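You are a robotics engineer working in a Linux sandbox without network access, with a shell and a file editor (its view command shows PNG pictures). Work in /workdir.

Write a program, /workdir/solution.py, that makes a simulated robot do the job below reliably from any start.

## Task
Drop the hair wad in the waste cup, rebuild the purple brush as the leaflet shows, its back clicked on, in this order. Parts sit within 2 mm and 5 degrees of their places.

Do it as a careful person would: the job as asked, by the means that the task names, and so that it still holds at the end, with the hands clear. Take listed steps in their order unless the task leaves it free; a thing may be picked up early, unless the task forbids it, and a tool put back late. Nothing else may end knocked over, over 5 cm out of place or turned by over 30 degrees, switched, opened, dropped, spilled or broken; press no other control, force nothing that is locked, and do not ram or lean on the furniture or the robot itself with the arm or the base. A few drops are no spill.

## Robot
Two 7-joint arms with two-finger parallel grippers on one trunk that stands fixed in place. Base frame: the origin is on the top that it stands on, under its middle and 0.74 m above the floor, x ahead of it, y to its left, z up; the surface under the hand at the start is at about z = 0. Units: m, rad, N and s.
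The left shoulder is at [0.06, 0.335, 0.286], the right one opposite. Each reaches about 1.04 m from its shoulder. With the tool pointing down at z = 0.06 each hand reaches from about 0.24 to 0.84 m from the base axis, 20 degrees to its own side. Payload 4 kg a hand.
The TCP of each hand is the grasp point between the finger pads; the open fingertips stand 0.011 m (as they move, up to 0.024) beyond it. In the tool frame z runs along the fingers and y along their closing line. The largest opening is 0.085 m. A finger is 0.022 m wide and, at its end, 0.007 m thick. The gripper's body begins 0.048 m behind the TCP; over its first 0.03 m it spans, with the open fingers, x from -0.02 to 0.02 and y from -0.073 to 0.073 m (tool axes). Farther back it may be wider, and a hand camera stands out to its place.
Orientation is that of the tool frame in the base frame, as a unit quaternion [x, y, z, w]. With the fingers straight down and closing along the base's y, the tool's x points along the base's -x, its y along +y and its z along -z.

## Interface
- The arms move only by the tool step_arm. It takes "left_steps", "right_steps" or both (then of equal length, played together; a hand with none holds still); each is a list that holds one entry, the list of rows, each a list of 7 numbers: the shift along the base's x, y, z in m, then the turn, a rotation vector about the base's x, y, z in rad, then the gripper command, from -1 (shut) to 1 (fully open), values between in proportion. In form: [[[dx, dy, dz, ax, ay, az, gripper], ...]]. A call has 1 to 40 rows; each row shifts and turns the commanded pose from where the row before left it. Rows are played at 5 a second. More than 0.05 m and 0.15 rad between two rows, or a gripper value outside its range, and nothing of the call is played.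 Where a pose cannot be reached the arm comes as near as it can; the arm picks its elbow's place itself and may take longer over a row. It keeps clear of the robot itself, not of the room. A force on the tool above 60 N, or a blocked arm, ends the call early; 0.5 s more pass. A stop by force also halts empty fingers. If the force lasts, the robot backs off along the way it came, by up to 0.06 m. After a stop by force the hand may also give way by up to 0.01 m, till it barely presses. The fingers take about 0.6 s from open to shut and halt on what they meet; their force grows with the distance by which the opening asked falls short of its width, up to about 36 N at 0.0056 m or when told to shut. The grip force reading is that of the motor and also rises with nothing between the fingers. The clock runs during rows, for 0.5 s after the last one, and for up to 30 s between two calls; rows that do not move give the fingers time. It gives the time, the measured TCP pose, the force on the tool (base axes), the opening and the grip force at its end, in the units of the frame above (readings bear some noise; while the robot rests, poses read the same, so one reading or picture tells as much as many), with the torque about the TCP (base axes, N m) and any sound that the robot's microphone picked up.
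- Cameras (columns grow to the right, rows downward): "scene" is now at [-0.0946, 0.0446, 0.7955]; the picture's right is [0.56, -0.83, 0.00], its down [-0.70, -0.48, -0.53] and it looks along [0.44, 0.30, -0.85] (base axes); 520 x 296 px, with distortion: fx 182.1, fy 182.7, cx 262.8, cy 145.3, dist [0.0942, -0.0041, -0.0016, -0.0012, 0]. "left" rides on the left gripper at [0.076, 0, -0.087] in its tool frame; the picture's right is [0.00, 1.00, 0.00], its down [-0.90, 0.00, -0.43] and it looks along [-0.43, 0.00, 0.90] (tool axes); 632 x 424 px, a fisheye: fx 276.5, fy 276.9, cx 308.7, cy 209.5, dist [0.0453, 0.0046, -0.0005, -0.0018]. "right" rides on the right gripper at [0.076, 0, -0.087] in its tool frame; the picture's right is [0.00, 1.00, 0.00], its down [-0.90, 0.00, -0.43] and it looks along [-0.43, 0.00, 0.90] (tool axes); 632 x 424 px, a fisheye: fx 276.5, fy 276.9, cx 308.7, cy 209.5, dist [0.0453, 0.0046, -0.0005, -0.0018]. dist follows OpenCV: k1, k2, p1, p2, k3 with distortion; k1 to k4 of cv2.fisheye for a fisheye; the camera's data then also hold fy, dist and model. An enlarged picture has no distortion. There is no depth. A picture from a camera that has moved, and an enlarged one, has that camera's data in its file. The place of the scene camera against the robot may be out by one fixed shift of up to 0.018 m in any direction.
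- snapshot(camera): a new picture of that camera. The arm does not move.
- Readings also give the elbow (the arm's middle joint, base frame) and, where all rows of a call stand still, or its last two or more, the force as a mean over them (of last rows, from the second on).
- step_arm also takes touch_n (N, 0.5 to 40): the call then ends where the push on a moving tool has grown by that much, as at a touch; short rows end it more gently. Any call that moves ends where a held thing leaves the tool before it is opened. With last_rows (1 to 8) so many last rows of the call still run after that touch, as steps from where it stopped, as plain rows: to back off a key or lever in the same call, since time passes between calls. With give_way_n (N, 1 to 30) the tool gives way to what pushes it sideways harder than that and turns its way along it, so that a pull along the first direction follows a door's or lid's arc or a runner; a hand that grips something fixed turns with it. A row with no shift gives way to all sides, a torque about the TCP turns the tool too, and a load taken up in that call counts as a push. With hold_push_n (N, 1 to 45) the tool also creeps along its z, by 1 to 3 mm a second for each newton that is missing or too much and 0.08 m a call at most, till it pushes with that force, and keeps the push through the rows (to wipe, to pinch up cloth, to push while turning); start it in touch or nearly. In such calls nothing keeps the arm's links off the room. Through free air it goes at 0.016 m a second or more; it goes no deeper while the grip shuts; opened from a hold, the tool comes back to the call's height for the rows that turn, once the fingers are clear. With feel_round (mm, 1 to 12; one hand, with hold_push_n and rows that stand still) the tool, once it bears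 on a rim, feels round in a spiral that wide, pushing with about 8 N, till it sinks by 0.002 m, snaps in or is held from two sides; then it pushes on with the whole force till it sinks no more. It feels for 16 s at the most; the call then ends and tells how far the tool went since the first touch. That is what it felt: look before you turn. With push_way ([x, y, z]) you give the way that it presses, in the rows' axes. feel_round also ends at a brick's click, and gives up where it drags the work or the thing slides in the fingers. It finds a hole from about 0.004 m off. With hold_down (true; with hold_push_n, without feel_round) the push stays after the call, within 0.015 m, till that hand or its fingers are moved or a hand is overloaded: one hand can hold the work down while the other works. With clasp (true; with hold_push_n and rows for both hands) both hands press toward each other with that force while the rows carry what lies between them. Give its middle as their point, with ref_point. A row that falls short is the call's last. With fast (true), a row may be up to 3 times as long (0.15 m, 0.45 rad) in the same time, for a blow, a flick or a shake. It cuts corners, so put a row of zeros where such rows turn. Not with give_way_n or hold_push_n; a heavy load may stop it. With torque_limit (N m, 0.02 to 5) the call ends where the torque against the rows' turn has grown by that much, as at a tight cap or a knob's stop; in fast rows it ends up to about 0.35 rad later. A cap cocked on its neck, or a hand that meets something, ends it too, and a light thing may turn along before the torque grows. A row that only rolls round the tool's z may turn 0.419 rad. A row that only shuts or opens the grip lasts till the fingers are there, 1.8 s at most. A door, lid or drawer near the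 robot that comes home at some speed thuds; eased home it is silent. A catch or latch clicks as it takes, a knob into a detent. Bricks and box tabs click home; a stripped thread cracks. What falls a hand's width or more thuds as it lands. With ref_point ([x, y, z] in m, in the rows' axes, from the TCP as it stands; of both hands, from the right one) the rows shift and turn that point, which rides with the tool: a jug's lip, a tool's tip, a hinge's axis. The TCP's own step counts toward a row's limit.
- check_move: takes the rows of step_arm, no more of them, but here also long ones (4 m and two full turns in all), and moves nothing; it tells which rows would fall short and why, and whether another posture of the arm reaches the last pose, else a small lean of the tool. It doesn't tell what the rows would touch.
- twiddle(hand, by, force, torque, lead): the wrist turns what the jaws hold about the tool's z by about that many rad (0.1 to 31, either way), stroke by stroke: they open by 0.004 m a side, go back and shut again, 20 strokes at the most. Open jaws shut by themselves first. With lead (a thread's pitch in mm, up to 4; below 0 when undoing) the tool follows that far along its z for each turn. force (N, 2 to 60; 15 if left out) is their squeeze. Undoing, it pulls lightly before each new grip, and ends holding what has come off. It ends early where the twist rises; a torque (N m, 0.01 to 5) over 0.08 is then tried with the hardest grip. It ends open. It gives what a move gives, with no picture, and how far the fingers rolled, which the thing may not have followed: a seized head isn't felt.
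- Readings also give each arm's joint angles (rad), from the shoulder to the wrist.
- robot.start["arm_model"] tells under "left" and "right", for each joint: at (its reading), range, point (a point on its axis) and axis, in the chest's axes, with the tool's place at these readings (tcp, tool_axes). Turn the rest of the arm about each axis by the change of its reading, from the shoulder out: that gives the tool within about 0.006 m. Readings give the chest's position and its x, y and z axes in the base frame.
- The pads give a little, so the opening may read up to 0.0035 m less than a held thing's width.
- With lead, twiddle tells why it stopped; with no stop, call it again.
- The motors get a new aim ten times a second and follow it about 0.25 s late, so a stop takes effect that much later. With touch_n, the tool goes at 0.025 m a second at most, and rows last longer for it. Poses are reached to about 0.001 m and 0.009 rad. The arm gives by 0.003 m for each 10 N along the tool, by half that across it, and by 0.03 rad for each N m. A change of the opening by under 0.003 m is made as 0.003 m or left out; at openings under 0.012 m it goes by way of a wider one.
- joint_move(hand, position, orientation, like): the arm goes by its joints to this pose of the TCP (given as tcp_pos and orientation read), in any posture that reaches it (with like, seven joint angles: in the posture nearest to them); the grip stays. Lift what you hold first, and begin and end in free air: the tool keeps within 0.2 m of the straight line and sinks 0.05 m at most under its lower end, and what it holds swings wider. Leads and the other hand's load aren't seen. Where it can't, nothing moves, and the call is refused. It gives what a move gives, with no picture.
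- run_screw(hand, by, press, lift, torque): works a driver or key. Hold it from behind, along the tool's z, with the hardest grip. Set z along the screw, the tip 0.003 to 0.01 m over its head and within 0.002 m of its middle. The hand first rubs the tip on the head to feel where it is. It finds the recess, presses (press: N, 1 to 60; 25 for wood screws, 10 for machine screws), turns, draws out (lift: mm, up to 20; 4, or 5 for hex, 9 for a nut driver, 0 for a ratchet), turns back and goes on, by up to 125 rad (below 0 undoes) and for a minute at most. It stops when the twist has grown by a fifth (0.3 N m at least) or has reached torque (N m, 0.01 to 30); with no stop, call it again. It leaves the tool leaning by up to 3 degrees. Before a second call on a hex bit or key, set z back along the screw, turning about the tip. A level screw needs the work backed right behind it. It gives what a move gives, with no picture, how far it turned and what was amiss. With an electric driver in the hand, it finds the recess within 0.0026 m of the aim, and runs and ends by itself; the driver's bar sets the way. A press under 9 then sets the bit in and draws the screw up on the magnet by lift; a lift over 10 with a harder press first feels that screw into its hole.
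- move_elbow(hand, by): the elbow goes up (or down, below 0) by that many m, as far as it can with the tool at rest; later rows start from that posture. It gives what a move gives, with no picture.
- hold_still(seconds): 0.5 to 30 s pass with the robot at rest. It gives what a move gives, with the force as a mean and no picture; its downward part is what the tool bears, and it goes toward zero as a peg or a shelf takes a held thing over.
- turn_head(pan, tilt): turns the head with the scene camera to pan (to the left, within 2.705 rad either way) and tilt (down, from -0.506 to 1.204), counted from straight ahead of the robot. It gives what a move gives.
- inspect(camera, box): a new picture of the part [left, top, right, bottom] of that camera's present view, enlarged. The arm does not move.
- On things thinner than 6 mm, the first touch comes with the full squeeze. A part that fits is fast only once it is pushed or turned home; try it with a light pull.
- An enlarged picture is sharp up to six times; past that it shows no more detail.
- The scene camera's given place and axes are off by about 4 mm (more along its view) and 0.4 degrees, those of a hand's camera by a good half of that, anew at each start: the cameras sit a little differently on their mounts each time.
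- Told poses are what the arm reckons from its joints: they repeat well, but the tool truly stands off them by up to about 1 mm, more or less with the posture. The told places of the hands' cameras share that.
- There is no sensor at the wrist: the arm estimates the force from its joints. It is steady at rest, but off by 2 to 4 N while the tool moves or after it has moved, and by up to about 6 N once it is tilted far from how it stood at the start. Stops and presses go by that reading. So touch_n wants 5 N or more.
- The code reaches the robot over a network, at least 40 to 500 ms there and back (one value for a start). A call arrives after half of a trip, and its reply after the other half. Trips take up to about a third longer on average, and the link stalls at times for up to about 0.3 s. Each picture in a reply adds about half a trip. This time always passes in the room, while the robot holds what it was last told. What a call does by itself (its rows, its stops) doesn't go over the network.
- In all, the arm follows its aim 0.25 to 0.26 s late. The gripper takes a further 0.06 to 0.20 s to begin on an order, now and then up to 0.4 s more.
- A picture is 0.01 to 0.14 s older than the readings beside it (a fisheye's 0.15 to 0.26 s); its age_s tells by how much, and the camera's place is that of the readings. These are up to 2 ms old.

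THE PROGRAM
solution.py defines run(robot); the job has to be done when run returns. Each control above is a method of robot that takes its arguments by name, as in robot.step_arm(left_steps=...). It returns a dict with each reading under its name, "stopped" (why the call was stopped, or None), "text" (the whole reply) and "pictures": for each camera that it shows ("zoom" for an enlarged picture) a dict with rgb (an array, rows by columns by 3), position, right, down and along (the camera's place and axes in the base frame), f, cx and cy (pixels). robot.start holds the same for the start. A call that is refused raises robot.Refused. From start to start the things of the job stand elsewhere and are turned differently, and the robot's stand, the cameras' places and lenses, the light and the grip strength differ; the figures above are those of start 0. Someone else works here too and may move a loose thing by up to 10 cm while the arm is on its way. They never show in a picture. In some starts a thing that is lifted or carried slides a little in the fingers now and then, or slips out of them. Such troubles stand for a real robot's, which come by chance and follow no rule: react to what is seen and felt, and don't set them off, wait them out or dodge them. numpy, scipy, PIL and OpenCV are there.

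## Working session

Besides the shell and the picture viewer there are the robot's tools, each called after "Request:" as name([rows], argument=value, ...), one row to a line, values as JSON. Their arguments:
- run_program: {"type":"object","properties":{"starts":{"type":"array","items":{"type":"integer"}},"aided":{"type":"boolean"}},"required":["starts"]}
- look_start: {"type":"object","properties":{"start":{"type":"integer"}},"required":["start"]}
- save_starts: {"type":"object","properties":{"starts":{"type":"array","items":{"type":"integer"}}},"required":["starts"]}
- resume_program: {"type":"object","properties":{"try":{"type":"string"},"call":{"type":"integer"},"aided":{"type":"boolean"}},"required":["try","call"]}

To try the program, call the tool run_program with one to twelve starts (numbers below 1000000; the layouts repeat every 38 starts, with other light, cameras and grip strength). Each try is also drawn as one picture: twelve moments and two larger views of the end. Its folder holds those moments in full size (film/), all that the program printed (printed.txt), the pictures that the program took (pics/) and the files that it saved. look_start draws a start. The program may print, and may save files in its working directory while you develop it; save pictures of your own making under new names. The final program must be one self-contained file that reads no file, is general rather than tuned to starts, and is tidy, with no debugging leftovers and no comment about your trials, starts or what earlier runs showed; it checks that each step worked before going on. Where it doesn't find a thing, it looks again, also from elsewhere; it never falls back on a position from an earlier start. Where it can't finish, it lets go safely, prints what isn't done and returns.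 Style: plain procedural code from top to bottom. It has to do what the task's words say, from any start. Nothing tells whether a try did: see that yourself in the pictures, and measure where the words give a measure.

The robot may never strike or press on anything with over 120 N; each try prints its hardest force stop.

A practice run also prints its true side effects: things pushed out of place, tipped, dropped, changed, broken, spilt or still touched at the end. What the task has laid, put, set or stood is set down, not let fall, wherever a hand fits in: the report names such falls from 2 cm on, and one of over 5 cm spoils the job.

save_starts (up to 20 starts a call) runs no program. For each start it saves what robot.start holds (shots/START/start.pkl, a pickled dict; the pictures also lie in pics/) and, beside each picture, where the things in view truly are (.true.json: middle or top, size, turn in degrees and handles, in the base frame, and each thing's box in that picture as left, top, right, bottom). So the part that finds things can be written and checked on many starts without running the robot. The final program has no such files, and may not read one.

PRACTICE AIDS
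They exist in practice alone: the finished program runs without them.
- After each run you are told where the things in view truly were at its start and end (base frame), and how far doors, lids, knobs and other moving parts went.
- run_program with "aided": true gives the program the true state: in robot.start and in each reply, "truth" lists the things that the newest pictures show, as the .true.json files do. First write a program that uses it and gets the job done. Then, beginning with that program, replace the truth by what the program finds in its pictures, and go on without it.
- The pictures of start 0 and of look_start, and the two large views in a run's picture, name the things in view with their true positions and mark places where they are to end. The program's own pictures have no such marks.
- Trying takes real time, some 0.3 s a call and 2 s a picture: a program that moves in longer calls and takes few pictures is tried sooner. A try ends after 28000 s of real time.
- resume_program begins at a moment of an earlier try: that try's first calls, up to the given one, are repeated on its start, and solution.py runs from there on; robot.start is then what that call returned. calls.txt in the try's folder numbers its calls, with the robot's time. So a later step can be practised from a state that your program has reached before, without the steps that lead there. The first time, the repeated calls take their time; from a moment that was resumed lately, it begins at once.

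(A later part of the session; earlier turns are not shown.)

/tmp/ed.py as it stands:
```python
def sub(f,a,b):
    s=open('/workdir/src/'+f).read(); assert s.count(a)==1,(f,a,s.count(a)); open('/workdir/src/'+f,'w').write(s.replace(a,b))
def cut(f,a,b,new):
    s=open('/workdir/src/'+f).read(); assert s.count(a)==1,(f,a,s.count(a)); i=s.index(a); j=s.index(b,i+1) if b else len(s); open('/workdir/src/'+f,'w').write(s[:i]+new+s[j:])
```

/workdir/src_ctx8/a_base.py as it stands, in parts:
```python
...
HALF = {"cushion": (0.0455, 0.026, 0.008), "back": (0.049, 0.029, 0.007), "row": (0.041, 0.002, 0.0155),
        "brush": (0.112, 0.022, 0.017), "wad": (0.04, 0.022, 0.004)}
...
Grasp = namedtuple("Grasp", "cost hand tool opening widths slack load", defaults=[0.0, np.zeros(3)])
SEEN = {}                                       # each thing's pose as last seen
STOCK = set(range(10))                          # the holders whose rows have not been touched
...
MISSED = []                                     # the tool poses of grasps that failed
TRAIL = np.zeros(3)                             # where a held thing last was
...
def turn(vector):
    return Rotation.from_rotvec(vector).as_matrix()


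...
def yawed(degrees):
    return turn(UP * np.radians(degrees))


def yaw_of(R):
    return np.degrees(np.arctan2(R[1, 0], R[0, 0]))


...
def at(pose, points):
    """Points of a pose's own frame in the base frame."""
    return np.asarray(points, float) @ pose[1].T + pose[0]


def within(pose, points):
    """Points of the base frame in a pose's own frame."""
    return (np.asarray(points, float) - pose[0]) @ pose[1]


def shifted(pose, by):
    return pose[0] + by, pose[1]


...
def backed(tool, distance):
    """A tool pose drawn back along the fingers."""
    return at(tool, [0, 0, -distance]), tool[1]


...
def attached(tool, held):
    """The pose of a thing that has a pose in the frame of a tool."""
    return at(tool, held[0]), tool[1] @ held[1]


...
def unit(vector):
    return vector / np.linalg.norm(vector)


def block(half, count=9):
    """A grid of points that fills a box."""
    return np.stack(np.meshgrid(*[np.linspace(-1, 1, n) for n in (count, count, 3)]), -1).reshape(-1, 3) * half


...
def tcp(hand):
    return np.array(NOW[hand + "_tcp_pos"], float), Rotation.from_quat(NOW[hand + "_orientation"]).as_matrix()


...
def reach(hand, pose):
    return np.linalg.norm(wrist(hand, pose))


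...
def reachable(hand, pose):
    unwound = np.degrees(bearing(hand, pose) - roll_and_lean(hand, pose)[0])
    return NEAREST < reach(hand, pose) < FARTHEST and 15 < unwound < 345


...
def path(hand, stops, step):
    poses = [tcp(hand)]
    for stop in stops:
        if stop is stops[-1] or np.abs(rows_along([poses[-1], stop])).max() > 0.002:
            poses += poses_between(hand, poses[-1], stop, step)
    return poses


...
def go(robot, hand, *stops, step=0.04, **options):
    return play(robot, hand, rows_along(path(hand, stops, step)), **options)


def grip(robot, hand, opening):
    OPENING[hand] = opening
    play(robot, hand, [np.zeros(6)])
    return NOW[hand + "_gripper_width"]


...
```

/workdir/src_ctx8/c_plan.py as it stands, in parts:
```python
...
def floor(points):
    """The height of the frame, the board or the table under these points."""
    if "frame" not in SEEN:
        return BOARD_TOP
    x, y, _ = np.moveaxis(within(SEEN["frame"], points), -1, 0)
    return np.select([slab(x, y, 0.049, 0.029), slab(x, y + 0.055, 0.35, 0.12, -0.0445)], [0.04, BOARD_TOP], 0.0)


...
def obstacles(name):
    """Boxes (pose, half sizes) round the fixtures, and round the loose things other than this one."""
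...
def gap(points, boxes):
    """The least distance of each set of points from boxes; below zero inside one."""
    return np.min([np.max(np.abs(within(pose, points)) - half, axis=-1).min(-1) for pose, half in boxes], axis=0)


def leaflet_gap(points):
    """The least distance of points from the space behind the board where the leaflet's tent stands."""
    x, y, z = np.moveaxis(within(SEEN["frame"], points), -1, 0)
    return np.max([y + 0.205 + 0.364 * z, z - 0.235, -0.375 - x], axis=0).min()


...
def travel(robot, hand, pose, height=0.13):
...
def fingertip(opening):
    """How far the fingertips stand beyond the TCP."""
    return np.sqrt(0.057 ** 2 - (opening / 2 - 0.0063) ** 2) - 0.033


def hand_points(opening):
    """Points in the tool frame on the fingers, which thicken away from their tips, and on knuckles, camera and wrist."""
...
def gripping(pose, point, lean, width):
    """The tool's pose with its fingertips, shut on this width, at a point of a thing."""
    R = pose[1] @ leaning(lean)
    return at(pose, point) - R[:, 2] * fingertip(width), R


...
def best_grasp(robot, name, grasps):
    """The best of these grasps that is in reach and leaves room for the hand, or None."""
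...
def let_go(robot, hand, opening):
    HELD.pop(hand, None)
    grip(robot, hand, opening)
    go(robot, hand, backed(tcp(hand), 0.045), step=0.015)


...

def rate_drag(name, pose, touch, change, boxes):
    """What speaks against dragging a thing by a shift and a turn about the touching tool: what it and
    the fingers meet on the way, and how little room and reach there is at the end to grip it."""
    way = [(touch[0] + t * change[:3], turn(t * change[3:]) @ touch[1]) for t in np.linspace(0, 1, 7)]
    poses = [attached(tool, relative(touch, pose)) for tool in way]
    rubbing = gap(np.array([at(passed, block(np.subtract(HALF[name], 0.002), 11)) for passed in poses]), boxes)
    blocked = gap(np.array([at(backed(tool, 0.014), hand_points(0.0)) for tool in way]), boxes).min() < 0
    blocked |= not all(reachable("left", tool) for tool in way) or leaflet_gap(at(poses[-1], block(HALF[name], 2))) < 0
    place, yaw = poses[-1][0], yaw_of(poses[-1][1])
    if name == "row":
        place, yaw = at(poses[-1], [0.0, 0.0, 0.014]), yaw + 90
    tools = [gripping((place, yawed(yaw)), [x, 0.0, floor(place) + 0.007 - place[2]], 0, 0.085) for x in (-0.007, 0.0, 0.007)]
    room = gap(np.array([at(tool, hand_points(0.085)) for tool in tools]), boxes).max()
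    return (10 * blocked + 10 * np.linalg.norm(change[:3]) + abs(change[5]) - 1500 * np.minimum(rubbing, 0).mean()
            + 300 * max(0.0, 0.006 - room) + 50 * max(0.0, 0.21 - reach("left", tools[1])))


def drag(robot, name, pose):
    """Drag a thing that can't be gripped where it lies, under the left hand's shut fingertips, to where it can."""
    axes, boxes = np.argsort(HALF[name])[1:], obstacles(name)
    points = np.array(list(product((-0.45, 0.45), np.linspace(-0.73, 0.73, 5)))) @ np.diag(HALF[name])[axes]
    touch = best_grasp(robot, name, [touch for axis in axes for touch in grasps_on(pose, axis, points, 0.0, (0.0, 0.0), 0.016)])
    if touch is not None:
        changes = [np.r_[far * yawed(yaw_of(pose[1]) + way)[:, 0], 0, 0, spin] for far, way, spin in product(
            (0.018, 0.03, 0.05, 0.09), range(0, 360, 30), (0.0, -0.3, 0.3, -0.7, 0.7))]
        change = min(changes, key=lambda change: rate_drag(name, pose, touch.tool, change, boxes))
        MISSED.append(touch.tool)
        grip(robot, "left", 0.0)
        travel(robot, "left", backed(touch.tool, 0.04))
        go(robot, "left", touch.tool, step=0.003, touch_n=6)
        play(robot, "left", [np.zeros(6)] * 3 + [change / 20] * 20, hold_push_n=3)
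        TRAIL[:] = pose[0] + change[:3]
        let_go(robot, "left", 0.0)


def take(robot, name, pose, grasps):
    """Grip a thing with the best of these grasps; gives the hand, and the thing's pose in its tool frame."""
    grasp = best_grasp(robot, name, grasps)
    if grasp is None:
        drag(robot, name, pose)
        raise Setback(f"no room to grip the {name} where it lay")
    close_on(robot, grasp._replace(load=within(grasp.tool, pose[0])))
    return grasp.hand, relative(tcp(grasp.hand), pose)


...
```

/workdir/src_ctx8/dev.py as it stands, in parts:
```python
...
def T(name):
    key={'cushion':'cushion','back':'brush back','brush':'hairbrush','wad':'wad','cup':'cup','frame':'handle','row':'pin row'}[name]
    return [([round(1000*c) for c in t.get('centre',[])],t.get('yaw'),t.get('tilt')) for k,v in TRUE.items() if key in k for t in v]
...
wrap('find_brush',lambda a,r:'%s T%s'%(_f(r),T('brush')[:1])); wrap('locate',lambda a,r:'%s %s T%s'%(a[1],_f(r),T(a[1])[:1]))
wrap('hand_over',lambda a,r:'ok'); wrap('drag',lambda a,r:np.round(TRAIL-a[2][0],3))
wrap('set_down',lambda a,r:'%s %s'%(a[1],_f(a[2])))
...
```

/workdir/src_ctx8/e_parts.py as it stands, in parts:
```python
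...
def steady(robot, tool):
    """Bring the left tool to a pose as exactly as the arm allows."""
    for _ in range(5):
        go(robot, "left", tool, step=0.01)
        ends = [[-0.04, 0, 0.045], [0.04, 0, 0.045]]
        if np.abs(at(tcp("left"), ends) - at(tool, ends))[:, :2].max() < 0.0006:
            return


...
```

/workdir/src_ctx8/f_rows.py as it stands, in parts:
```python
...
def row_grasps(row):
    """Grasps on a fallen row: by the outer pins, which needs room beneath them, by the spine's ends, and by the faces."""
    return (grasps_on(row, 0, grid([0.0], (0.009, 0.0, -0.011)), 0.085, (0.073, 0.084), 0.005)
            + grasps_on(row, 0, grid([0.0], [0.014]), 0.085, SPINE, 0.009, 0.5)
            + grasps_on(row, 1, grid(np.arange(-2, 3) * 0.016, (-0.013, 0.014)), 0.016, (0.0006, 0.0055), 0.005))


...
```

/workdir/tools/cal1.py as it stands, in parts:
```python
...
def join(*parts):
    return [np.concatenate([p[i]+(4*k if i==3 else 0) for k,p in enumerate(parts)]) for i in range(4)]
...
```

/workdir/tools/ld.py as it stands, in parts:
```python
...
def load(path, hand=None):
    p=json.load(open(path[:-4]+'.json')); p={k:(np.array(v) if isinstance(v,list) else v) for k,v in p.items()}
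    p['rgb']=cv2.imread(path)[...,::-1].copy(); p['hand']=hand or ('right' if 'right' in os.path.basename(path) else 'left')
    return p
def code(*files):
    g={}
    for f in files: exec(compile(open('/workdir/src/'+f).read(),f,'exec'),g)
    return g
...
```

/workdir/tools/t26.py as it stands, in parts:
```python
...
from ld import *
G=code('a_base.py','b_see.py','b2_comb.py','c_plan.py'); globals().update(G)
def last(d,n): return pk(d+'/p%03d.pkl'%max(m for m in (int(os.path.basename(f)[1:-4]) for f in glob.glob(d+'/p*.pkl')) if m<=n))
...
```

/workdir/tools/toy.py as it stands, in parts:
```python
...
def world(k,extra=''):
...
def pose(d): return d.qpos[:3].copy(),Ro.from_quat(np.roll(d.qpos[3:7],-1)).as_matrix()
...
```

```bash
cd /workdir; cut -c1-200 runs/039_start14/log.txt
```

```text
touch 0 [332.6 487.9  51.1] [-2.2, 0.1, 2.4] True
drag [343.9 493.1  50.7] [-4.7, 1.2, 5.7] False
    [([0.32, 0.482, 0.026], 21.0, 88)]
touch 1 [339.  474.8  60.3] [-2.0, 1.5, 2.4] True
drag [351.2 479.   59.2] [-1.6, 2.4, 0.3] False
    [([0.32, 0.482, 0.026], 21.0, 88)]
  #14 !! left hand out of reach, approached as far as the arm can: row 3 (row 3: joint 4 at its end (1 is at the shoulder); short by 0.003 m and 0.07 rad)
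  #15 !! left hand out of reach, approached as far as the arm can: row 3 (row 3: joint 4 at its end (1 is at the shoulder); short by 0.004 m and 0.017 rad)
touch 2 [340.1 484.7  85.7] [0.1, 0.4, -0.3] False
drag [352.5 490.6  83.7] [-2.7, 1.2, 1.8] False
    [([0.32, 0.482, 0.026], 21.0, 88)]
touch 3 [336.8 488.5  53.2] [-1.5, 1.7, 1.4] True
drag [345.7 492.6  52.7] [-4.4, 1.4, 7.7] False
    [([0.32, 0.482, 0.026], 21.0, 88)]
wall {'step_arm': 70, 'snapshot': 17, 'move_elbow': 4} cpu 1
```

```bash
cd /workdir; cat tools/toy.py; cat tools/ld.py | head -40; python3 - <<'EOF'
import pickle,numpy as np
from collections import Counter
A,R=pickle.load(open('/workdir/view/t16.pkl','rb')); print(Counter(r[0] for r in R))
D=pickle.load(open('/workdir/view/drops.pkl','rb')); print(len(D),D[0])
EOF
```

```text
# my own toy model, built from measured sizes (frame coordinates, true heights)
import mujoco, numpy as np
from scipy.spatial.transform import Rotation as Ro
def box(p,h,rgba='0.75 0.6 0.4 1',q=''): return '<geom type="box" pos="%f %f %f" size="%f %f %f" rgba="%s" %s/>'%(*p,*h,rgba,q)
def world(k,extra=''):
    s=['<geom type="plane" size="1 1 .1" rgba=".6 .55 .45 1"/>',box((-.0445,-.055,.006),(.35,.12,.006))]
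    for i in range(10):
        x=.0355-.042*i
        for sg in(-1,1):
            s.append(box((x+sg*.0035,-.107,.0185),(.002,.0425,.0065),'.35 .4 .45 1')); s.append(box((x,-.107+sg*.0408,.0185),(.0015,.0017,.0065),'.35 .4 .45 1'))
        if i>k: s.append(box((x,-.107,.0415),(.0019,.041,.0015),'.9 .9 .9 1')); s.append(box((x,-.107,.026),(.00075,.0377,.014),'.9 .9 .9 1'))
    s+=[box((0,0,.022),(.055,.034,.01)),box((0,0,.036),(.049,.029,.004),'.7 .55 .8 1'),box((0,0,.044),(.0455,.026,.004),'.6 .1 .1 1'),box((-.13,0,.026),(.012,.019,.014))]
    s.append('<geom type="capsule" fromto="-.05 0 .04 -.17 0 .04" size=".011" rgba=".7 .55 .8 1"/>')
    row='<body name="row"><freejoint/><geom type="box" pos="0 0 -.0015" size=".041 .0019 .0015" rgba="1 1 1 1"/><geom type="box" pos="0 0 -.017" size=".03775 .00075 .014" density="640" rgba=".8 .8 .9 1"/></body>'
    return mujoco.MjModel.from_xml_string('<mujoco><option timestep="0.0005" cone="elliptic" impratio="5" integrator="implicitfast"/><default><geom friction="0.6" solref="0.003 1" solimp=".95 .99 .0005"/></default><worldbody>%s%s%s</worldbody></mujoco>'%(''.join(s),row,extra))
def drop(m,k,t,rng,top=.087):
    d=mujoco.MjData(m); a=np.array([.0355-.042*k,-.107,top]); b=np.array([0,.0043*(4.5-k),top])
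    n=max(np.linalg.norm(b-a)/.04,11.2)/5
    d.qpos[:3]=a+t*(b-a); d.qpos[3:7]=np.roll(Ro.from_euler('z',-90+90*t,degrees=True).as_quat(),1)
    f=rng.uniform(.3,1)
    d.qvel[:3]=f*(b-a)/n; d.qvel[3:6]=[rng.normal()*.5,rng.normal()*.5,f*np.pi/2/n]
    mujoco.mj_step(m,d,2400)
    return d
def pose(d): return d.qpos[:3].copy(),Ro.from_quat(np.roll(d.qpos[3:7],-1)).as_matrix()
if __name__=='__main__':
    import pickle
    rng=np.random.default_rng(0); out=[]
    for k in range(10):
        m=world(k)
        for j in range(40):
            t=rng.uniform(0,1); out.append((k,t,pose(drop(m,k,t,rng))))
    pickle.dump(out,open('/workdir/view/drops.pkl','wb'))
import sys, json, glob, pickle, os
import numpy as np, cv2
def load(path, hand=None):
    p=json.load(open(path[:-4]+'.json')); p={k:(np.array(v) if isinstance(v,list) else v) for k,v in p.items()}
    p['rgb']=cv2.imread(path)[...,::-1].copy(); p['hand']=hand or ('right' if 'right' in os.path.basename(path) else 'left')
    return p
def code(*files):
    g={}
    for f in files: exec(compile(open('/workdir/src/'+f).read(),f,'exec'),g)
    return g
def bright(rgb,g=0.65): return (255*(rgb/255.)**g).astype(np.uint8)[...,::-1].copy()
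def tile(ims,cols,name='/workdir/view/a.png',w=None):
    if w: ims=[cv2.resize(i,(w,int(i.shape[0]*w/i.shape[1])),interpolation=cv2.INTER_AREA) for i in ims]
    H=max(i.shape[0] for i in ims); W=max(i.shape[1] for i in ims)
    ims=[np.pad(i if i.ndim==3 else np.dstack([i]*3),((0,H-i.shape[0]),(0,W-i.shape[1]),(0,0))) for i in ims]
    while len(ims)%cols: ims.append(ims[0]*0)
    cv2.imwrite(name,np.vstack([np.hstack(ims[i:i+cols]) for i in range(0,len(ims),cols)]))
def pk(path):
    p=pickle.load(open(path,'rb'))
    if p['rgb'].ndim<3: p['rgb']=cv2.imdecode(p['rgb'],1)
    return p
def tr(p,key): return [(np.array(t['centre']),t.get('yaw'),t.get('tilt')) for k,v in p['truth'].items() if key in k for t in v if 'centre' in t]
def logged(pattern,word):
    for f in sorted(glob.glob(pattern+'/log.txt')):
        for l in open(f):
            w=l.split()
            if len(w)>2 and w[2]==word: yield os.path.dirname(f),int(w[0][1:]),l.strip()
Counter({'spine': 92, 'pins': 41, 'drag': 34, 'faces': 27, 'none': 6})
400 (0, 0.6369616873214543, (array([0.0305509 , 0.00370236, 0.05001959]), array([[ 8.49478750e-01,  2.16203822e-02,  5.27179678e-01],
       [-5.27622832e-01,  3.48491636e-02,  8.48763620e-01],
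       [-2.11769788e-05, -9.99158694e-01,  4.10110312e-02]])))
```

```bash
cd /workdir; python3 - <<'EOF'
import sys; sys.path.insert(0,'tools')
from ed import *
cut('c_plan.py','def rate_drag(','def take(robot, name, pose, grasps):','''def room_at(name, pose, boxes):
    """The room that there is for the open fingers round a thing that comes to lie flat at a pose."""
    place, yaw = pose[0], yaw_of(pose[1])
    if name == "row":
        place, yaw = at(pose, [0.0, 0.0, 0.014]), yaw + 90
    tools = [gripping((place, yawed(yaw)), [x, 0.0, floor(place) + 0.007 - place[2]], 0, 0.085) for x in (-0.007, 0.0, 0.007)]
    room = gap(np.array([at(tool, hand_points(0.085)) for tool in tools]), boxes).max()
    return min(room, 0.006) - max(0.0, 0.21 - reach("left", tools[1])) / 6


def rate_shove(name, pose, point, shift, boxes):
    """What speaks against shoving a point of a thing by a shift: what it meets on the way, and how little room there is at the end."""
    lever = (point - pose[0]) * [1, 1, 0]
    spin = np.cross(lever, shift) / (lever @ lever + 0.024 ** 2)
    way = [attached((point + t * shift, turn(t * spin)), (pose[0] - point, pose[1])) for t in np.linspace(0, 1, 7)]
    rubbing = gap(np.array([at(passed, block(np.subtract(HALF[name], 0.002), 11)) for passed in way]), boxes)
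    return (10 * (leaflet_gap(at(way[-1], block(HALF[name], 2))) < 0) + 10 * np.linalg.norm(shift) + abs(spin[2])
            - 1500 * np.minimum(rubbing - min(rubbing[0], 0.0), 0).mean() - 300 * room_at(name, way[-1], boxes))


def shoves(name, pose):
    """Ways to shove a thing by its rim with the left hand's shut fingertips, as grasps whose load is the shift."""
    boxes, points, shape = obstacles(name), at(pose, block(HALF[name], 21)), hand_points(0.0)
    for heading, aside, sideways in product(range(0, 360, 30), np.arange(-2, 3) * 0.015, (0, 90)):
        lane = pose[0], yawed(yaw_of(pose[1]) + heading)
        ahead = within(lane, points)
        ahead = ahead[np.abs(ahead[:, 1] - aside) < 0.009]
        if not len(ahead):
            continue
        x, y, z = ahead[np.argmin(ahead[:, 0] - 0.1 * ahead[:, 2])]
        tools = [gripping((at(lane, [x - 0.014, aside, z - depth]), lane[1] @ yawed(sideways)), np.zeros(3), 0, 0.0)
                 for depth in np.arange(7, 1, -1) * 0.001]
        for far in 0.02, 0.035, 0.055, 0.09:
            shift = far * lane[1][:, 0]
            passed = np.linspace(0, 1, int(far / 0.009))[:, None, None] * shift
            while tools and gap(at(tools[0], shape) + passed, boxes).min() < 0.0007:
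                del tools[0]
            if tools:
                cost = rate_shove(name, pose, at(lane, [x, y, z]), shift * (1 - 0.005 / far), boxes) - 0.2 * len(tools)
                for R in tools[0][1], yawed(180) @ tools[0][1]:
                    yield Grasp(cost, "left", (tools[0][0], R), 0.0, (0.0, 0.0), 0.007, shift)


def shove(robot, name, pose):
    """Shove a thing that can't be gripped where it lies toward a place where it can."""
    best = best_grasp(robot, name, [way for way in shoves(name, pose) if reachable("left", shifted(way.tool, way.load))])
    if best is not None:
        MISSED.append(best.tool)
        grip(robot, "left", 0.0)
        travel(robot, "left", backed(best.tool, 0.04))
        go(robot, "left", best.tool, step=0.003, touch_n=6)
        go(robot, "left", shifted(tcp("left"), best.load), step=0.003, touch_n=5)
        TRAIL[:] = pose[0] + best.load
        let_go(robot, "left", 0.0)


''')
sub('c_plan.py','        drag(robot, name, pose)\n','        shove(robot, name, pose)\n')
EOF
sed -i "s/wrap('drag'/wrap('shove'/" src/dev.py
cat > tools/t27.py <<'EOF'
# toy: shove policy until graspable
import sys,time; sys.path.insert(0,'/workdir/tools')
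from ld import *
import toy,mujoco
from collections import Counter
from multiprocessing import Pool
G=code('a_base.py','b_see.py','b2_comb.py','c_plan.py','d_wad.py','e_parts.py','f_rows.py'); globals().update(G)
G['has_way']=lambda *a:True; G['route']=lambda *a:[]
FING='<body name="f" mocap="true" pos="0 0 .3"><geom type="box" pos="0 0 -.02" size=".011 .007 .02" friction=".5" priority="1"/><geom type="box" pos="0 0 -.035" size=".011 .013 .02" friction=".5" priority="1"/></body><geom type="capsule" fromto=".145 .04 .026 .145 -.15 .026" size=".015"/>'
def simulate(m,d,F,tool,shift):
    tip=within(F,at(tool,[0,0,fingertip(0)]))+[0,0,0.04]; R=F[1].T@tool[1]; s=shift@F[1]
    d.mocap_quat[0]=np.roll(Rotation.from_matrix(R).as_quat(),1); d.mocap_pos[0]=tip+[0,0,0.05]
    fb=m.body('f').id; f6=np.zeros(6)
    def move(a,b,limit):
        n=int(np.linalg.norm(b-a)/0.03/0.0005)+1; over=0
        for i in range(n):
            d.mocap_pos[0]=a+(b-a)*(i+1)/n; mujoco.mj_step(m,d)
            if i%10==0:
                f=0
                for j in range(d.ncon):
                    c=d.contact[j]
                    if fb in (m.geom_bodyid[c.geom1],m.geom_bodyid[c.geom2]): mujoco.mj_contactForce(m,d,j,f6); f+=f6[0]
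                over=over+1 if f>limit else 0
                if over>3: return np.linalg.norm(b-d.mocap_pos[0])
        return 0
    short=move(tip+[0,0,0.03],tip,0.3); p=d.mocap_pos[0].copy()
    jam=move(p,p+s,0.3); p=d.mocap_pos[0].copy(); move(p,p+[0,0,0.04],1e9); d.mocap_pos[0]=[0,0,.3]; mujoco.mj_step(m,d,1200)
    return short,jam
def one(a):
    i,k,t,(p,R),fr=a; rng=np.random.default_rng(i)
    F=(np.r_[fr,0.04],yawed(90)); SEEN.clear(); SEEN['frame']=F; SEEN['cushion']=F; SEEN['brush']=(at(F,[0.145,-0.055,-0.011]),np.eye(3))
    MISSED.clear(); STOCK.clear(); STOCK.update(range(k+1,10)); m=d=None; hist=[]
    for n in range(6):
        row=(np.r_[fr,0]+F[1]@(p-R[:,2]*0.0155)+rng.normal(size=3)*0.0006,F[1]@R@turn(rng.normal(size=3)*0.015))
        g=best_grasp(None,'row',row_grasps(row))
        if g and g.cost<LIMIT: return i,{0.073:'pins',0.08:'spine',0.028:'across'}.get(g.widths[0],'faces'),g.cost,hist,row
        t0=time.time(); b=best_grasp(None,'row',[w for w in shoves('row',row) if reachable('left',shifted(w.tool,w.load))]); t0=time.time()-t0
        if b is None: return i,'noshove',0,hist,row
        if m is None:
            m=toy.world(k,FING); d=mujoco.MjData(m); d.qpos[:3]=p; d.qpos[3:7]=np.roll(Rotation.from_matrix(R).as_quat(),1)
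        MISSED.append(b.tool); short,jam=simulate(m,d,F,b.tool,b.load); p0=p; p,R=toy.pose(d)
        hist.append((round(b.cost,1),int(1000*np.linalg.norm(b.load)),int(1000*np.linalg.norm(p-p0)),int(1000*short),int(1000*jam),round(t0),row,b))
    return i,'stuck',0,hist,row
LIMIT=float(sys.argv[1])
D=pickle.load(open('/workdir/view/drops.pkl','rb'))
A=[(i,k,t,p,[(0.245,0.47),(0.295,0.42)][i//2%2]) for i,(k,t,p) in enumerate(D)][::2]
R=Pool(2).map(one,A,4)
print(Counter((r[1],len(r[3])) for r in R)); print('cost q',np.round(np.percentile([r[2] for r in R],[10,50,75,90,97]),1))
print('jam total',sorted(sum(h[4] for h in r[3]) for r in R if r[3])[::-1][:20])
for r in R:
    if len(r[3])>1 or r[1]=='noshove' or any(h[4] for h in r[3]): print(r[0],r[1],[h[:6] for h in r[3]])
pickle.dump((A,[(r[0],r[1],r[2],[h[:7]+(tuple(h[7]),) for h in r[3]],r[4]) for r in R]),open('/workdir/view/t27.pkl','wb'))
EOF
sed -i 's/return i,{0.073/hist=[h[:7]+(tuple(h[7]),) for h in hist]; hist=hist\n        if g and g.cost<LIMIT: return i,{0.073/; s/if g and g.cost<LIMIT: hist=.*/pass/; s/round(t0),row,b))/round(t0),row,tuple(b)))/' tools/t27.py
export OMP_NUM_THREADS=1 OPENBLAS_NUM_THREADS=1; time python3 tools/t27.py 99 | sed 's/np.float64//g'
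```

```text
Still running in the background as job /tmp/bash_jobs.1000/c53c8ef96e8f (pid 10007).
```

```bash
cd /workdir; top -bn1 | head -12; cat /tmp/bash_jobs.1000/c53c8ef96e8f/stdout /tmp/bash_jobs.1000/c53c8ef96e8f/stderr
```

```text
top - 02:45:36 up 10:07,  0 users,  load average: 2.10, 1.80, 1.02
Tasks: 85 total, 3 running, 82 sleep, 0 d-sleep, 0 stopped, 0 zombie
%Cpu(s): 97.7 us,  2.3 sy,  0.0 ni,  0.0 id,  0.0 wa,  0.0 hi,  0.0 si,  0.0 st 
MiB Mem :   3984.7 total,   3539.5 free,    448.9 used,    240.8 buff/cache     
MiB Swap:      0.0 total,      0.0 free,      0.0 used.   3535.9 avail Mem 

  PID USER      PR  NI    VIRT    RES    SHR S  %CPU  %MEM     TIME+ COMMAND
10017 agent     20   0  424292  76284  19892 R 100.0   1.9   9:31.31 python3.13
10016 agent     20   0  424292  76300  19892 R  96.4   1.9   9:27.22 python3.13
    1 root      10 -10   66852  14284   9916 S   0.0   0.4   3:39.87 process_a+
    2 root      20   0       0      0      0 S   0.0   0.0   0:00.02 kthreadd
    3 root      20   0       0      0      0 S   0.0   0.0   0:00.00 pool_work+
```

```bash
cd /workdir; sleep 120; cat /tmp/bash_jobs.1000/c53c8ef96e8f/stdout /tmp/bash_jobs.1000/c53c8ef96e8f/stderr; kill -- -$(cat /tmp/bash_jobs.1000/c53c8ef96e8f/pid); cat > /tmp/p.py <<'EOF'
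import sys,time; sys.path.insert(0,'/workdir/tools')
from ld import *
G=code('a_base.py','b_see.py','b2_comb.py','c_plan.py','d_wad.py','e_parts.py','f_rows.py'); globals().update(G)
G['has_way']=lambda *a:True; G['route']=lambda *a:[]
F=(np.array([.245,.47,.04]),yawed(90)); SEEN['frame']=F; SEEN['cushion']=F; STOCK.discard(0)
x=unit(np.array([0.93,0.36,0.0])); z=unit(np.array([0.36,-0.93,0.07])); y=unit(np.cross(z,x)); row=(np.array([0.319,0.482,0.027]),np.c_[x,y,np.cross(x,y)])
t=time.time(); g=best_grasp(None,'row',row_grasps(row)); print(time.time()-t)
t=time.time(); w=list(shoves('row',row)); print(len(w),time.time()-t)
t=time.time(); b=best_grasp(None,'row',w); print(time.time()-t,b)
EOF
python3 /tmp/p.py
```

```text
1.004241704940796
172 1.8303043842315674
0.5093917846679688 Grasp(cost=np.float64(0.4270719327035444), hand='left', tool=(array([0.30697769, 0.51093716, 0.04956054]), array([[ 0.77891411, -0.62713061,  0.        ],
       [-0.62713061, -0.77891411,  0.        ],
       [ 0.        ,  0.        , -1.        ]])), opening=0.0, widths=(0.0, 0.0), slack=0.007, load=array([ 0.02726199, -0.02194957,  0.        ]))
```

```bash
cd /workdir; python3 - <<'EOF'
import sys; sys.path.insert(0,'tools')
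from ed import *
cut('c_plan.py','def rate_shove(','def shoves(','''def rate_shove(name, pose, point, shift, boxes):
    """What speaks against shoving a point of a thing by a shift: how much of the way is blocked, and how little room there is at the end."""
    lever = (point - pose[0]) * [1, 1, 0]
    spin = np.cross(lever, shift) / (lever @ lever + 0.024 ** 2)
    way = [attached((point + t * shift, turn(t * spin)), (pose[0] - point, pose[1])) for t in np.linspace(0, 1, 9)]
    sheet = np.array(list(product(np.linspace(-1, 1, 9), np.linspace(-1, 1, 21)))) @ np.diag(HALF[name])[np.argsort(HALF[name])[1:]]
    rubbing = gap(np.array([at(passed, sheet) for passed in way])[..., None, :], boxes)
    blocked = np.logical_or.accumulate(np.any((rubbing < -0.001) & (rubbing[0] > -0.001), axis=1)).mean()
    return (10 * (leaflet_gap(at(way[-1], sheet)) < 0) + (10 + 200 * blocked) * np.linalg.norm(shift) + abs(spin[2])
            - 300 * room_at(name, way[-1], boxes))


''')
sub('c_plan.py','''    boxes, points, shape = obstacles(name), at(pose, block(HALF[name], 21)), hand_points(0.0)
''','''    points, shape = at(pose, block(HALF[name], 21)), hand_points(0.0)
    boxes = [box for box in obstacles(name) if gap(points, [box]) < 0.12]
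''')
EOF
python3 /tmp/p.py
python3 - <<'EOF'
s=open('/workdir/tools/t27.py').read()
s=s.replace("R=Pool(2).map(one,A,4)","""if len(sys.argv)>2: A=[a for a in A if a[0] in eval(sys.argv[2])]
R=[]
for r in Pool(2).imap_unordered(one,A):
    R.append(r)
    if r[3] or r[1]=='noshove': print(r[0],r[1],' '.join('(c%.1f %d>%d s%d j%d)'%h[:5] for h in r[3]),flush=True)""")
s=s.replace("""for r in R:
    if len(r[3])>1 or r[1]=='noshove' or any(h[4] for h in r[3]): print(r[0],r[1],[h[:6] for h in r[3]])
""","")
s=s.replace("range(6)","range(5)")
open('/workdir/tools/t27.py','w').write(s)
EOF
export OMP_NUM_THREADS=1 OPENBLAS_NUM_THREADS=1; time timeout 550 python3 tools/t27.py 99 "range(0,400,4)"
```

```text
0.9024126529693604
172 1.296323537826538
0.49648261070251465 Grasp(cost=np.float64(1.3395975553211263), hand='left', tool=(array([0.31610167, 0.51281123, 0.04956054]), array([[ 0.98812472, -0.15365399,  0.        ],
       [-0.15365399, -0.98812472,  0.        ],
       [ 0.        ,  0.        , -1.        ]])), opening=0.0, widths=(0.0, 0.0), slack=0.007, load=array([ 0.01976249, -0.00307308,  0.        ]))
4 noshove 
8 noshove 
12 stuck (c0.7 20>13 s0 j0) (c4.8 19>0 s0 j16) (c4.6 19>0 s0 j15) (c5.1 19>10 s0 j2) (c9.4 19>0 s0 j13)
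0 stuck (c-2.8 20>11 s0 j0) (c-1.6 20>3 s0 j0) (c-1.6 20>3 s0 j0) (c-1.8 20>9 s0 j0) (c-2.6 20>12 s0 j0)
20 stuck (c1.3 20>0 s0 j8) (c2.1 20>0 s0 j8) (c1.8 20>7 s0 j3) (c2.6 20>1 s0 j8) (c5.0 20>12 s0 j3)
16 stuck (c-0.3 89>17 s0 j0) (c2.1 20>3 s0 j13) (c3.0 20>0 s0 j15) (c2.9 20>16 s0 j0) (c0.5 20>5 s0 j0)
24 noshove 
32 noshove (c4.2 20>0 s0 j0) (c4.5 20>0 s0 j0) (c4.5 20>0 s0 j0)
28 noshove (c-1.7 20>14 s0 j0) (c-1.8 20>42 s0 j0) (c-2.6 20>18 s0 j0)
40 noshove 
36 noshove (c-0.7 55>21 s0 j0) (c-1.7 20>14 s0 j0) (c-2.0 20>8 s0 j0) (c-0.3 20>8 s0 j0)
48 noshove (c4.4 20>0 s0 j0) (c4.2 20>0 s0 j0)
44 noshove (c-1.7 20>13 s0 j0) (c-1.7 20>43 s0 j0) (c-0.5 20>9 s0 j0)
56 stuck (c0.9 19>17 s0 j0) (c0.5 20>5 s0 j0) (c2.7 35>1 s0 j26) (c0.9 19>0 s0 j15) (c0.8 19>0 s0 j12)
60 stuck (c0.5 19>5 s0 j0) (c0.8 20>6 s0 j4) (c-0.6 20>5 s0 j0) (c1.9 89>0 s0 j83) (c1.4 54>0 s0 j43)
52 stuck (c-0.0 20>0 s0 j0) (c0.5 20>0 s0 j0) (c-1.4 54>1 s0 j0) (c-1.0 35>7 s0 j0) (c1.1 20>4 s0 j0)
68 noshove 
64 noshove (c0.5 55>23 s0 j0) (c-2.5 20>13 s0 j0) (c-1.5 20>5 s0 j0) (c0.2 19>4 s0 j0)
72 stuck (c-1.8 20>51 s0 j0) (c1.9 20>11 s0 j0) (c4.2 20>1 s0 j10) (c5.1 20>0 s0 j12) (c4.9 20>10 s0 j0)
76 noshove (c-1.4 35>41 s0 j0)
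84 stuck (c3.2 20>1 s0 j11) (c1.8 20>9 s0 j0) (c3.1 20>1 s0 j9) (c4.3 20>0 s0 j11) (c4.7 20>0 s0 j8)
80 stuck (c-0.7 90>2 s0 j54) (c0.2 19>3 s0 j0) (c3.9 20>11 s0 j0) (c7.6 20>0 s0 j13) (c6.9 20>0 s0 j11)
88 noshove (c-0.5 20>14 s0 j0) (c-1.9 20>13 s0 j0) (c-1.6 35>38 s0 j0)
96 noshove 
92 stuck (c-0.4 35>1 s0 j0) (c-0.8 34>4 s0 j0) (c0.4 20>3 s0 j0) (c0.9 19>3 s0 j0) (c2.3 20>1 s0 j0)
104 noshove (c-2.0 19>13 s0 j0) (c-1.6 19>13 s0 j0)
108 stuck (c-2.2 35>11 s0 j0) (c-1.2 20>13 s0 j0) (c-1.0 19>3 s0 j0) (c-0.3 20>17 s0 j0) (c0.5 20>9 s0 j0)
100 stuck (c-0.6 35>4 s0 j0) (c1.6 20>5 s0 j0) (c3.0 20>7 s0 j0) (c-0.7 34>17 s0 j0) (c-2.8 20>13 s0 j0)
116 noshove (c6.5 20>7 s0 j4)
112 stuck (c1.3 35>21 s0 j0) (c0.1 55>7 s0 j0) (c2.6 20>6 s0 j7) (c1.8 20>0 s0 j9) (c2.8 20>0 s0 j13)
120 noshove (c2.4 20>18 s0 j0) (c6.2 19>11 s0 j0) (c4.6 19>4 s0 j0)
124 stuck (c0.9 20>13 s0 j0) (c0.9 20>18 s0 j0) (c0.0 55>37 s0 j0) (c4.6 20>0 s0 j13) (c4.5 19>0 s0 j17)
128 stuck (c0.2 20>17 s0 j0) (c3.1 19>15 s0 j0) (c7.0 20>21 s0 j3) (c9.6 20>0 s0 j12) (c8.6 34>0 s0 j28)
136 stuck (c1.6 19>0 s0 j0) (c1.0 19>0 s0 j0) (c0.8 35>26 s0 j0) (c2.6 19>14 s0 j0) (c6.0 35>0 s0 j0)
132 stuck (c0.4 19>17 s0 j0) (c2.7 20>17 s0 j0) (c2.9 20>17 s0 j0) (c-0.1 19>1 s0 j0) (c-0.8 20>9 s0 j0)
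140 stuck (c0.9 19>13 s0 j0) (c2.8 19>16 s0 j0) (c8.2 20>0 s0 j14) (c7.3 20>23 s0 j0) (c8.9 19>1 s0 j10)
148 noshove (c-0.1 20>39 s0 j0)
144 stuck (c-0.4 20>14 s0 j6) (c2.4 20>0 s0 j9) (c2.6 20>0 s0 j9) (c2.3 90>0 s0 j83) (c2.4 90>0 s0 j79)
152 noshove (c4.2 20>8 s0 j0) (c4.1 20>0 s0 j0)
156 stuck (c0.4 20>9 s0 j0) (c2.7 90>19 s0 j59) (c5.7 20>0 s0 j13) (c6.4 19>0 s0 j13) (c7.5 20>0 s0 j12)
160 noshove (c-1.0 55>14 s0 j0) (c0.1 34>16 s0 j0) (c4.3 20>0 s0 j16) (c4.4 20>0 s0 j15)
168 noshove (c0.5 20>12 s0 j0) (c0.9 20>14 s0 j0) (c8.7 20>0 s0 j15)
164 stuck (c-2.0 20>26 s0 j0) (c-0.3 19>17 s0 j0) (c3.9 20>0 s0 j9) (c3.6 20>0 s0 j8) (c4.6 20>0 s0 j13)
172 noshove (c-0.8 55>44 s0 j0) (c2.4 20>18 s0 j0) (c6.1 20>13 s0 j0) (c4.4 20>4 s0 j0)
176 noshove (c-0.1 20>14 s0 j0) (c2.9 20>4 s0 j0) (c1.6 19>36 s0 j0)
184 noshove 
180 stuck (c-0.8 35>12 s0 j0) (c-2.1 35>15 s0 j4) (c1.3 20>0 s0 j11) (c1.2 19>2 s0 j13) (c-1.4 35>17 s0 j0)
188 stuck (c-0.6 20>14 s0 j0) (c2.7 20>0 s0 j9) (c3.2 20>0 s0 j13) (c3.6 19>0 s0 j12) (c4.4 19>0 s0 j13)
196 noshove (c1.5 34>0 s0 j30)
200 stuck (c-1.9 20>3 s0 j3) (c-1.2 20>11 s0 j2) (c1.5 20>13 s0 j0) (c3.1 20>5 s0 j3) (c0.8 55>0 s0 j48)
192 stuck (c-1.3 20>2 s0 j0) (c-1.1 35>15 s0 j0) (c-0.9 35>30 s0 j0) (c0.5 20>15 s0 j0) (c0.7 19>2 s0 j4)
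204 stuck (c-1.3 20>8 s0 j5) (c1.0 35>10 s0 j0) (c3.3 20>0 s0 j9) (c3.3 20>0 s0 j9) (c3.2 19>0 s0 j13)
208 stuck (c2.8 20>4 s0 j10) (c3.6 19>14 s0 j1) (c3.7 20>0 s0 j15) (c4.7 20>0 s0 j11) (c5.2 20>0 s0 j11)
216 noshove (c-0.8 90>13 s0 j0) (c0.1 20>9 s0 j0)
212 stuck (c-1.0 19>5 s0 j0) (c-0.6 20>4 s0 j0) (c-0.9 54>18 s0 j31) (c0.0 35>8 s0 j5) (c1.7 19>11 s0 j0)
220 noshove (c2.5 20>0 s0 j0) (c2.0 20>12 s0 j0) (c5.9 20>0 s0 j11)
228 stuck (c-1.0 20>15 s0 j1) (c2.3 19>0 s0 j9) (c3.1 20>0 s0 j10) (c4.1 20>0 s0 j8) (c3.9 20>0 s0 j9)
232 noshove (c-0.3 20>14 s0 j0)
224 stuck (c-1.0 35>16 s0 j0) (c0.3 20>4 s0 j0) (c2.3 19>10 s0 j7) (c3.3 20>0 s0 j18) (c3.1 19>0 s0 j16)
240 stuck (c5.0 20>8 s0 j0) (c4.2 20>0 s0 j16) (c4.4 20>0 s0 j12) (c5.8 20>0 s0 j16) (c6.1 20>0 s0 j16)
244 noshove (c2.6 20>5 s0 j0)
248 noshove (c5.4 20>8 s0 j4) (c7.3 20>0 s0 j0)
236 stuck (c2.2 20>0 s0 j3) (c2.0 20>0 s0 j4) (c2.4 20>0 s0 j2) (c2.5 20>0 s0 j0) (c2.3 20>0 s0 j1)
252 stuck (c5.4 20>12 s0 j0) (c4.8 20>0 s0 j11) (c5.6 20>0 s0 j11) (c5.9 20>0 s0 j15) (c5.9 19>0 s0 j12)
260 stuck (c-1.7 20>25 s0 j0) (c0.6 20>17 s0 j0) (c2.7 19>18 s0 j0) (c2.6 20>3 s0 j9) (c2.6 20>17 s0 j0)
256 stuck (c-0.5 35>2 s0 j28) (c0.2 20>1 s0 j0) (c0.7 20>2 s0 j0) (c0.2 34>7 s0 j0) (c-0.5 35>15 s0 j0)
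268 noshove (c-0.3 19>4 s0 j0) (c1.8 20>4 s0 j0)
264 noshove (c-0.3 90>14 s0 j0) (c1.8 20>12 s0 j0)
272 stuck (c-1.1 20>5 s0 j4) (c0.9 19>11 s0 j0) (c2.3 20>0 s0 j8) (c2.5 20>0 s0 j9) (c3.3 19>0 s0 j12)
276 stuck (c-0.5 20>18 s0 j0) (c-1.8 20>10 s0 j0) (c0.3 20>11 s0 j0) (c3.7 20>10 s0 j2) (c7.6 20>0 s0 j12)
280 noshove (c-0.1 20>9 s0 j0) (c2.2 20>10 s0 j0) (c0.6 89>5 s0 j0) (c4.3 20>11 s0 j0)
284 stuck (c0.2 19>13 s0 j0) (c-0.6 20>15 s0 j0) (c2.0 20>0 s0 j16) (c2.7 20>0 s0 j13) (c-0.5 19>0 s0 j12)
292 stuck (c-2.4 35>0 s0 j0) (c-2.4 35>0 s0 j0) (c-2.4 34>1 s0 j0) (c2.2 20>0 s0 j0) (c2.1 20>17 s0 j0)
288 noshove (c0.2 19>13 s0 j0) (c0.4 20>9 s0 j0) (c0.7 20>12 s0 j0)
300 stuck (c7.4 35>7 s0 j19) (c3.7 20>0 s0 j18) (c4.1 20>0 s0 j17) (c3.9 20>0 s0 j16) (c3.8 20>0 s0 j15)
296 noshove (c1.0 90>5 s0 j0) (c0.5 89>5 s0 j0) (c1.4 20>7 s0 j0)
304 noshove (c-0.9 90>34 s0 j36) (c-0.8 20>11 s0 j0)
308 stuck (c2.2 19>13 s0 j0) (c0.5 34>0 s0 j18) (c1.2 19>3 s0 j0) (c3.0 20>13 s0 j0) (c2.3 20>11 s0 j0)
312 stuck (c-0.7 20>0 s0 j14) (c0.2 20>0 s0 j16) (c0.1 20>0 s0 j15) (c0.9 19>4 s0 j11) (c0.5 20>17 s0 j0)
316 noshove (c-2.0 20>15 s0 j0) (c-1.3 89>32 s0 j0) (c-0.8 35>17 s0 j0)
320 noshove (c-1.9 54>30 s0 j0) (c-2.7 20>10 s0 j0) (c0.5 20>16 s0 j0)
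324 stuck (c-0.4 20>6 s0 j0) (c-0.4 20>11 s0 j0) (c1.4 20>0 s0 j14) (c0.2 20>0 s0 j12) (c0.7 20>0 s0 j14)
328 noshove (c0.2 20>16 s0 j0) (c1.3 20>11 s0 j0) (c1.0 20>11 s0 j0)
336 noshove (c1.8 20>17 s0 j0)
340 noshove (c2.1 20>17 s0 j0)
332 noshove (c-1.0 89>55 s0 j0) (c-1.9 35>11 s0 j0) (c-1.4 20>17 s0 j0)
344 stuck (c5.1 20>6 s0 j10) (c3.8 20>0 s0 j18) (c4.5 20>0 s0 j15) (c5.0 19>0 s0 j17) (c5.3 20>2 s0 j6)
352 noshove (c-1.7 90>61 s0 j0)
348 stuck (c-2.3 55>12 s0 j0) (c-1.7 34>9 s0 j0) (c-1.7 20>2 s0 j5) (c-2.2 20>11 s0 j0) (c-1.9 35>13 s0 j0)
356 stuck (c-1.1 20>15 s0 j5) (c0.7 19>0 s0 j12) (c0.8 20>0 s0 j16) (c0.3 20>0 s0 j13) (c0.6 20>0 s0 j9)
364 stuck (c-1.5 20>16 s0 j0) (c-2.3 35>30 s0 j0) (c-2.3 35>15 s0 j0) (c-2.5 35>12 s0 j0) (c0.8 20>9 s0 j0)
360 stuck (c-2.0 20>10 s0 j0) (c-1.2 20>15 s0 j0) (c-1.7 20>14 s0 j0) (c-1.8 19>14 s0 j0) (c-1.7 20>13 s0 j0)
368 noshove (c-0.1 20>22 s0 j0)
376 noshove (c-0.5 35>20 s0 j0)
372 stuck (c0.6 20>10 s0 j0) (c1.8 20>0 s0 j13) (c2.3 20>0 s0 j13) (c2.7 20>0 s0 j13) (c2.7 20>0 s0 j9)
384 noshove (c-1.4 55>20 s0 j27) (c1.5 20>0 s0 j10) (c1.1 20>1 s0 j0)
380 stuck (c-0.3 20>13 s0 j0) (c1.0 90>0 s0 j82) (c0.6 89>0 s0 j83) (c1.1 89>0 s0 j80) (c1.0 90>0 s0 j80)
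392 noshove 
388 noshove (c-1.4 35>17 s0 j5)
396 noshove (c2.3 20>16 s0 j0) (c-0.1 20>17 s0 j0) (c3.6 20>26 s0 j0)
Counter({('stuck', 5): 51, ('noshove', 3): 16, ('noshove', 1): 12, ('noshove', 0): 8, ('noshove', 2): 8, ('noshove', 4): 5})
cost q [0. 0. 0. 0. 0.]
jam total [325, 186, 130, 97, 85, 78, 66, 60, 56, 56, 55, 53, 49, 48, 48, 47, 46, 43, 41, 41]
real	8m52.524s
user	17m21.269s
sys	0m0.345s
```

```bash
cd /workdir; grep -n "LIMIT\|pass" tools/t27.py; python3 - <<'EOF'
import re
s=open('/workdir/tools/t27.py').read()
i=s.index("        g=best_grasp(None,'row',row_grasps(row))"); j=s.index("        t0=time.time(); b=")
s=s[:i]+"""        g=best_grasp(None,'row',row_grasps(row))
        if g and g.cost<LIMIT: return i,{0.073:'pins',0.08:'spine',0.028:'across'}.get(g.widths[0],'faces'),g.cost,hist,row
"""+s[j:]
s=s.replace("if r[3] or r[1]=='noshove': print","if len(r[3])>1 or any(h[4] for h in r[3]) or r[1]=='noshove': print")
open('/workdir/tools/t27.py','w').write(s)
EOF
export OMP_NUM_THREADS=1 OPENBLAS_NUM_THREADS=1; time timeout 550 python3 tools/t27.py 99
```

```text
36:        pass
44:LIMIT=float(sys.argv[1])
8 noshove 
22 noshove 
50 faces (c1.7 35>6 s0 j0) (c0.8 20>3 s0 j0) (c4.7 20>3 s0 j0) (c2.4 20>0 s0 j0)
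84 pins (c3.2 20>1 s0 j11)
96 noshove 
82 stuck (c1.4 20>4 s0 j0) (c4.3 20>10 s0 j0) (c6.2 19>0 s0 j13) (c7.1 20>0 s0 j13) (c6.6 20>0 s0 j12)
106 stuck (c2.1 20>11 s0 j0) (c6.1 19>0 s0 j8) (c5.9 20>0 s0 j8) (c6.6 20>0 s0 j13) (c7.8 20>0 s0 j8)
128 stuck (c0.2 20>17 s0 j0) (c3.1 19>15 s0 j0) (c7.0 20>21 s0 j3) (c9.6 20>0 s0 j12) (c8.6 34>0 s0 j28)
134 noshove (c-0.1 20>17 s0 j0) (c1.3 19>14 s0 j0) (c6.4 20>2 s0 j0) (c5.8 20>5 s0 j7)
160 noshove (c-1.0 55>14 s0 j0) (c0.1 34>16 s0 j0) (c4.3 20>0 s0 j16) (c4.4 20>0 s0 j15)
168 noshove (c0.5 20>12 s0 j0) (c0.9 20>14 s0 j0) (c8.7 20>0 s0 j15)
184 noshove 
174 stuck (c0.7 20>12 s0 j0) (c4.8 20>11 s0 j0) (c3.2 20>3 s0 j8) (c3.2 20>0 s0 j16) (c3.0 20>0 s0 j18)
202 stuck (c3.9 19>0 s0 j12) (c5.5 19>13 s0 j0) (c4.7 20>3 s0 j9) (c5.0 20>0 s0 j9) (c6.2 20>9 s0 j0)
218 noshove (c4.2 20>15 s0 j0) (c8.9 20>18 s0 j9) (c10.9 35>0 s0 j26)
208 stuck (c2.8 20>4 s0 j10) (c3.6 19>14 s0 j1) (c3.7 20>0 s0 j15) (c4.7 20>0 s0 j11) (c5.2 20>0 s0 j11)
220 noshove (c2.5 20>0 s0 j0) (c2.0 20>12 s0 j0) (c5.9 20>0 s0 j11)
248 noshove (c5.4 20>8 s0 j4) (c7.3 20>0 s0 j0)
250 noshove (c4.1 20>2 s0 j5) (c4.5 20>0 s0 j7)
230 stuck (c4.9 20>11 s0 j0) (c3.8 20>1 s0 j16) (c4.1 20>6 s0 j1) (c3.9 20>0 s0 j19) (c3.6 20>0 s0 j15)
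252 stuck (c5.4 20>12 s0 j0) (c4.8 20>0 s0 j11) (c5.6 20>0 s0 j11) (c5.9 20>0 s0 j15) (c5.9 19>0 s0 j12)
258 stuck (c4.5 20>17 s0 j0) (c6.4 34>4 s0 j27) (c-0.0 35>0 s0 j0) (c1.2 20>0 s0 j0) (c2.3 20>0 s0 j12)
256 spine (c-0.5 35>2 s0 j28) (c0.2 20>1 s0 j0) (c0.7 20>2 s0 j0)
266 stuck (c2.8 20>6 s0 j0) (c5.1 20>14 s0 j0) (c5.8 20>9 s0 j14) (c4.9 20>7 s0 j8) (c2.5 20>2 s0 j10)
270 pins (c-1.5 54>3 s0 j37)
294 pins (c2.4 20>8 s0 j4) (c3.2 20>0 s0 j12) (c5.9 20>4 s0 j7)
300 stuck (c7.4 35>7 s0 j19) (c3.7 20>0 s0 j18) (c4.1 20>0 s0 j17) (c3.9 20>0 s0 j16) (c3.8 20>0 s0 j15)
310 stuck (c-0.4 20>4 s0 j0) (c1.1 19>13 s0 j0) (c1.2 20>0 s0 j18) (c1.4 19>12 s0 j0) (c0.7 20>13 s0 j0)
314 stuck (c1.5 19>18 s0 j0) (c-1.4 55>19 s0 j0) (c1.4 20>0 s0 j10) (c3.6 19>0 s0 j8) (c1.7 20>5 s0 j9)
340 noshove (c2.1 20>17 s0 j0)
344 stuck (c5.1 20>6 s0 j10) (c3.8 20>0 s0 j18) (c4.5 20>0 s0 j15) (c5.0 19>0 s0 j17) (c5.3 20>2 s0 j6)
346 stuck (c6.3 19>11 s0 j9) (c5.7 20>4 s0 j11) (c5.9 20>0 s0 j17) (c5.3 34>0 s0 j29) (c5.4 20>10 s0 j0)
376 noshove (c-0.5 35>20 s0 j0)
392 noshove 
388 noshove (c-1.4 35>17 s0 j5)
Counter({('spine', 0): 83, ('pins', 0): 49, ('faces', 0): 24, ('stuck', 5): 15, ('pins', 1): 7, ('noshove', 0): 5, ('noshove', 3): 3, ('noshove', 1): 3, ('spine', 1): 2, ('faces', 1): 2, ('noshove', 4): 2, ('noshove', 2): 2, ('faces', 4): 1, ('spine', 3): 1, ('pins', 3): 1})
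cost q [0.  2.7 3.6 4.3 5.5]
jam total [85, 66, 66, 51, 49, 48, 43, 42, 39, 38, 37, 37, 35, 32, 31, 30, 28, 27, 23, 18]
real	3m39.155s
user	7m10.533s
sys	0m0.328s
```

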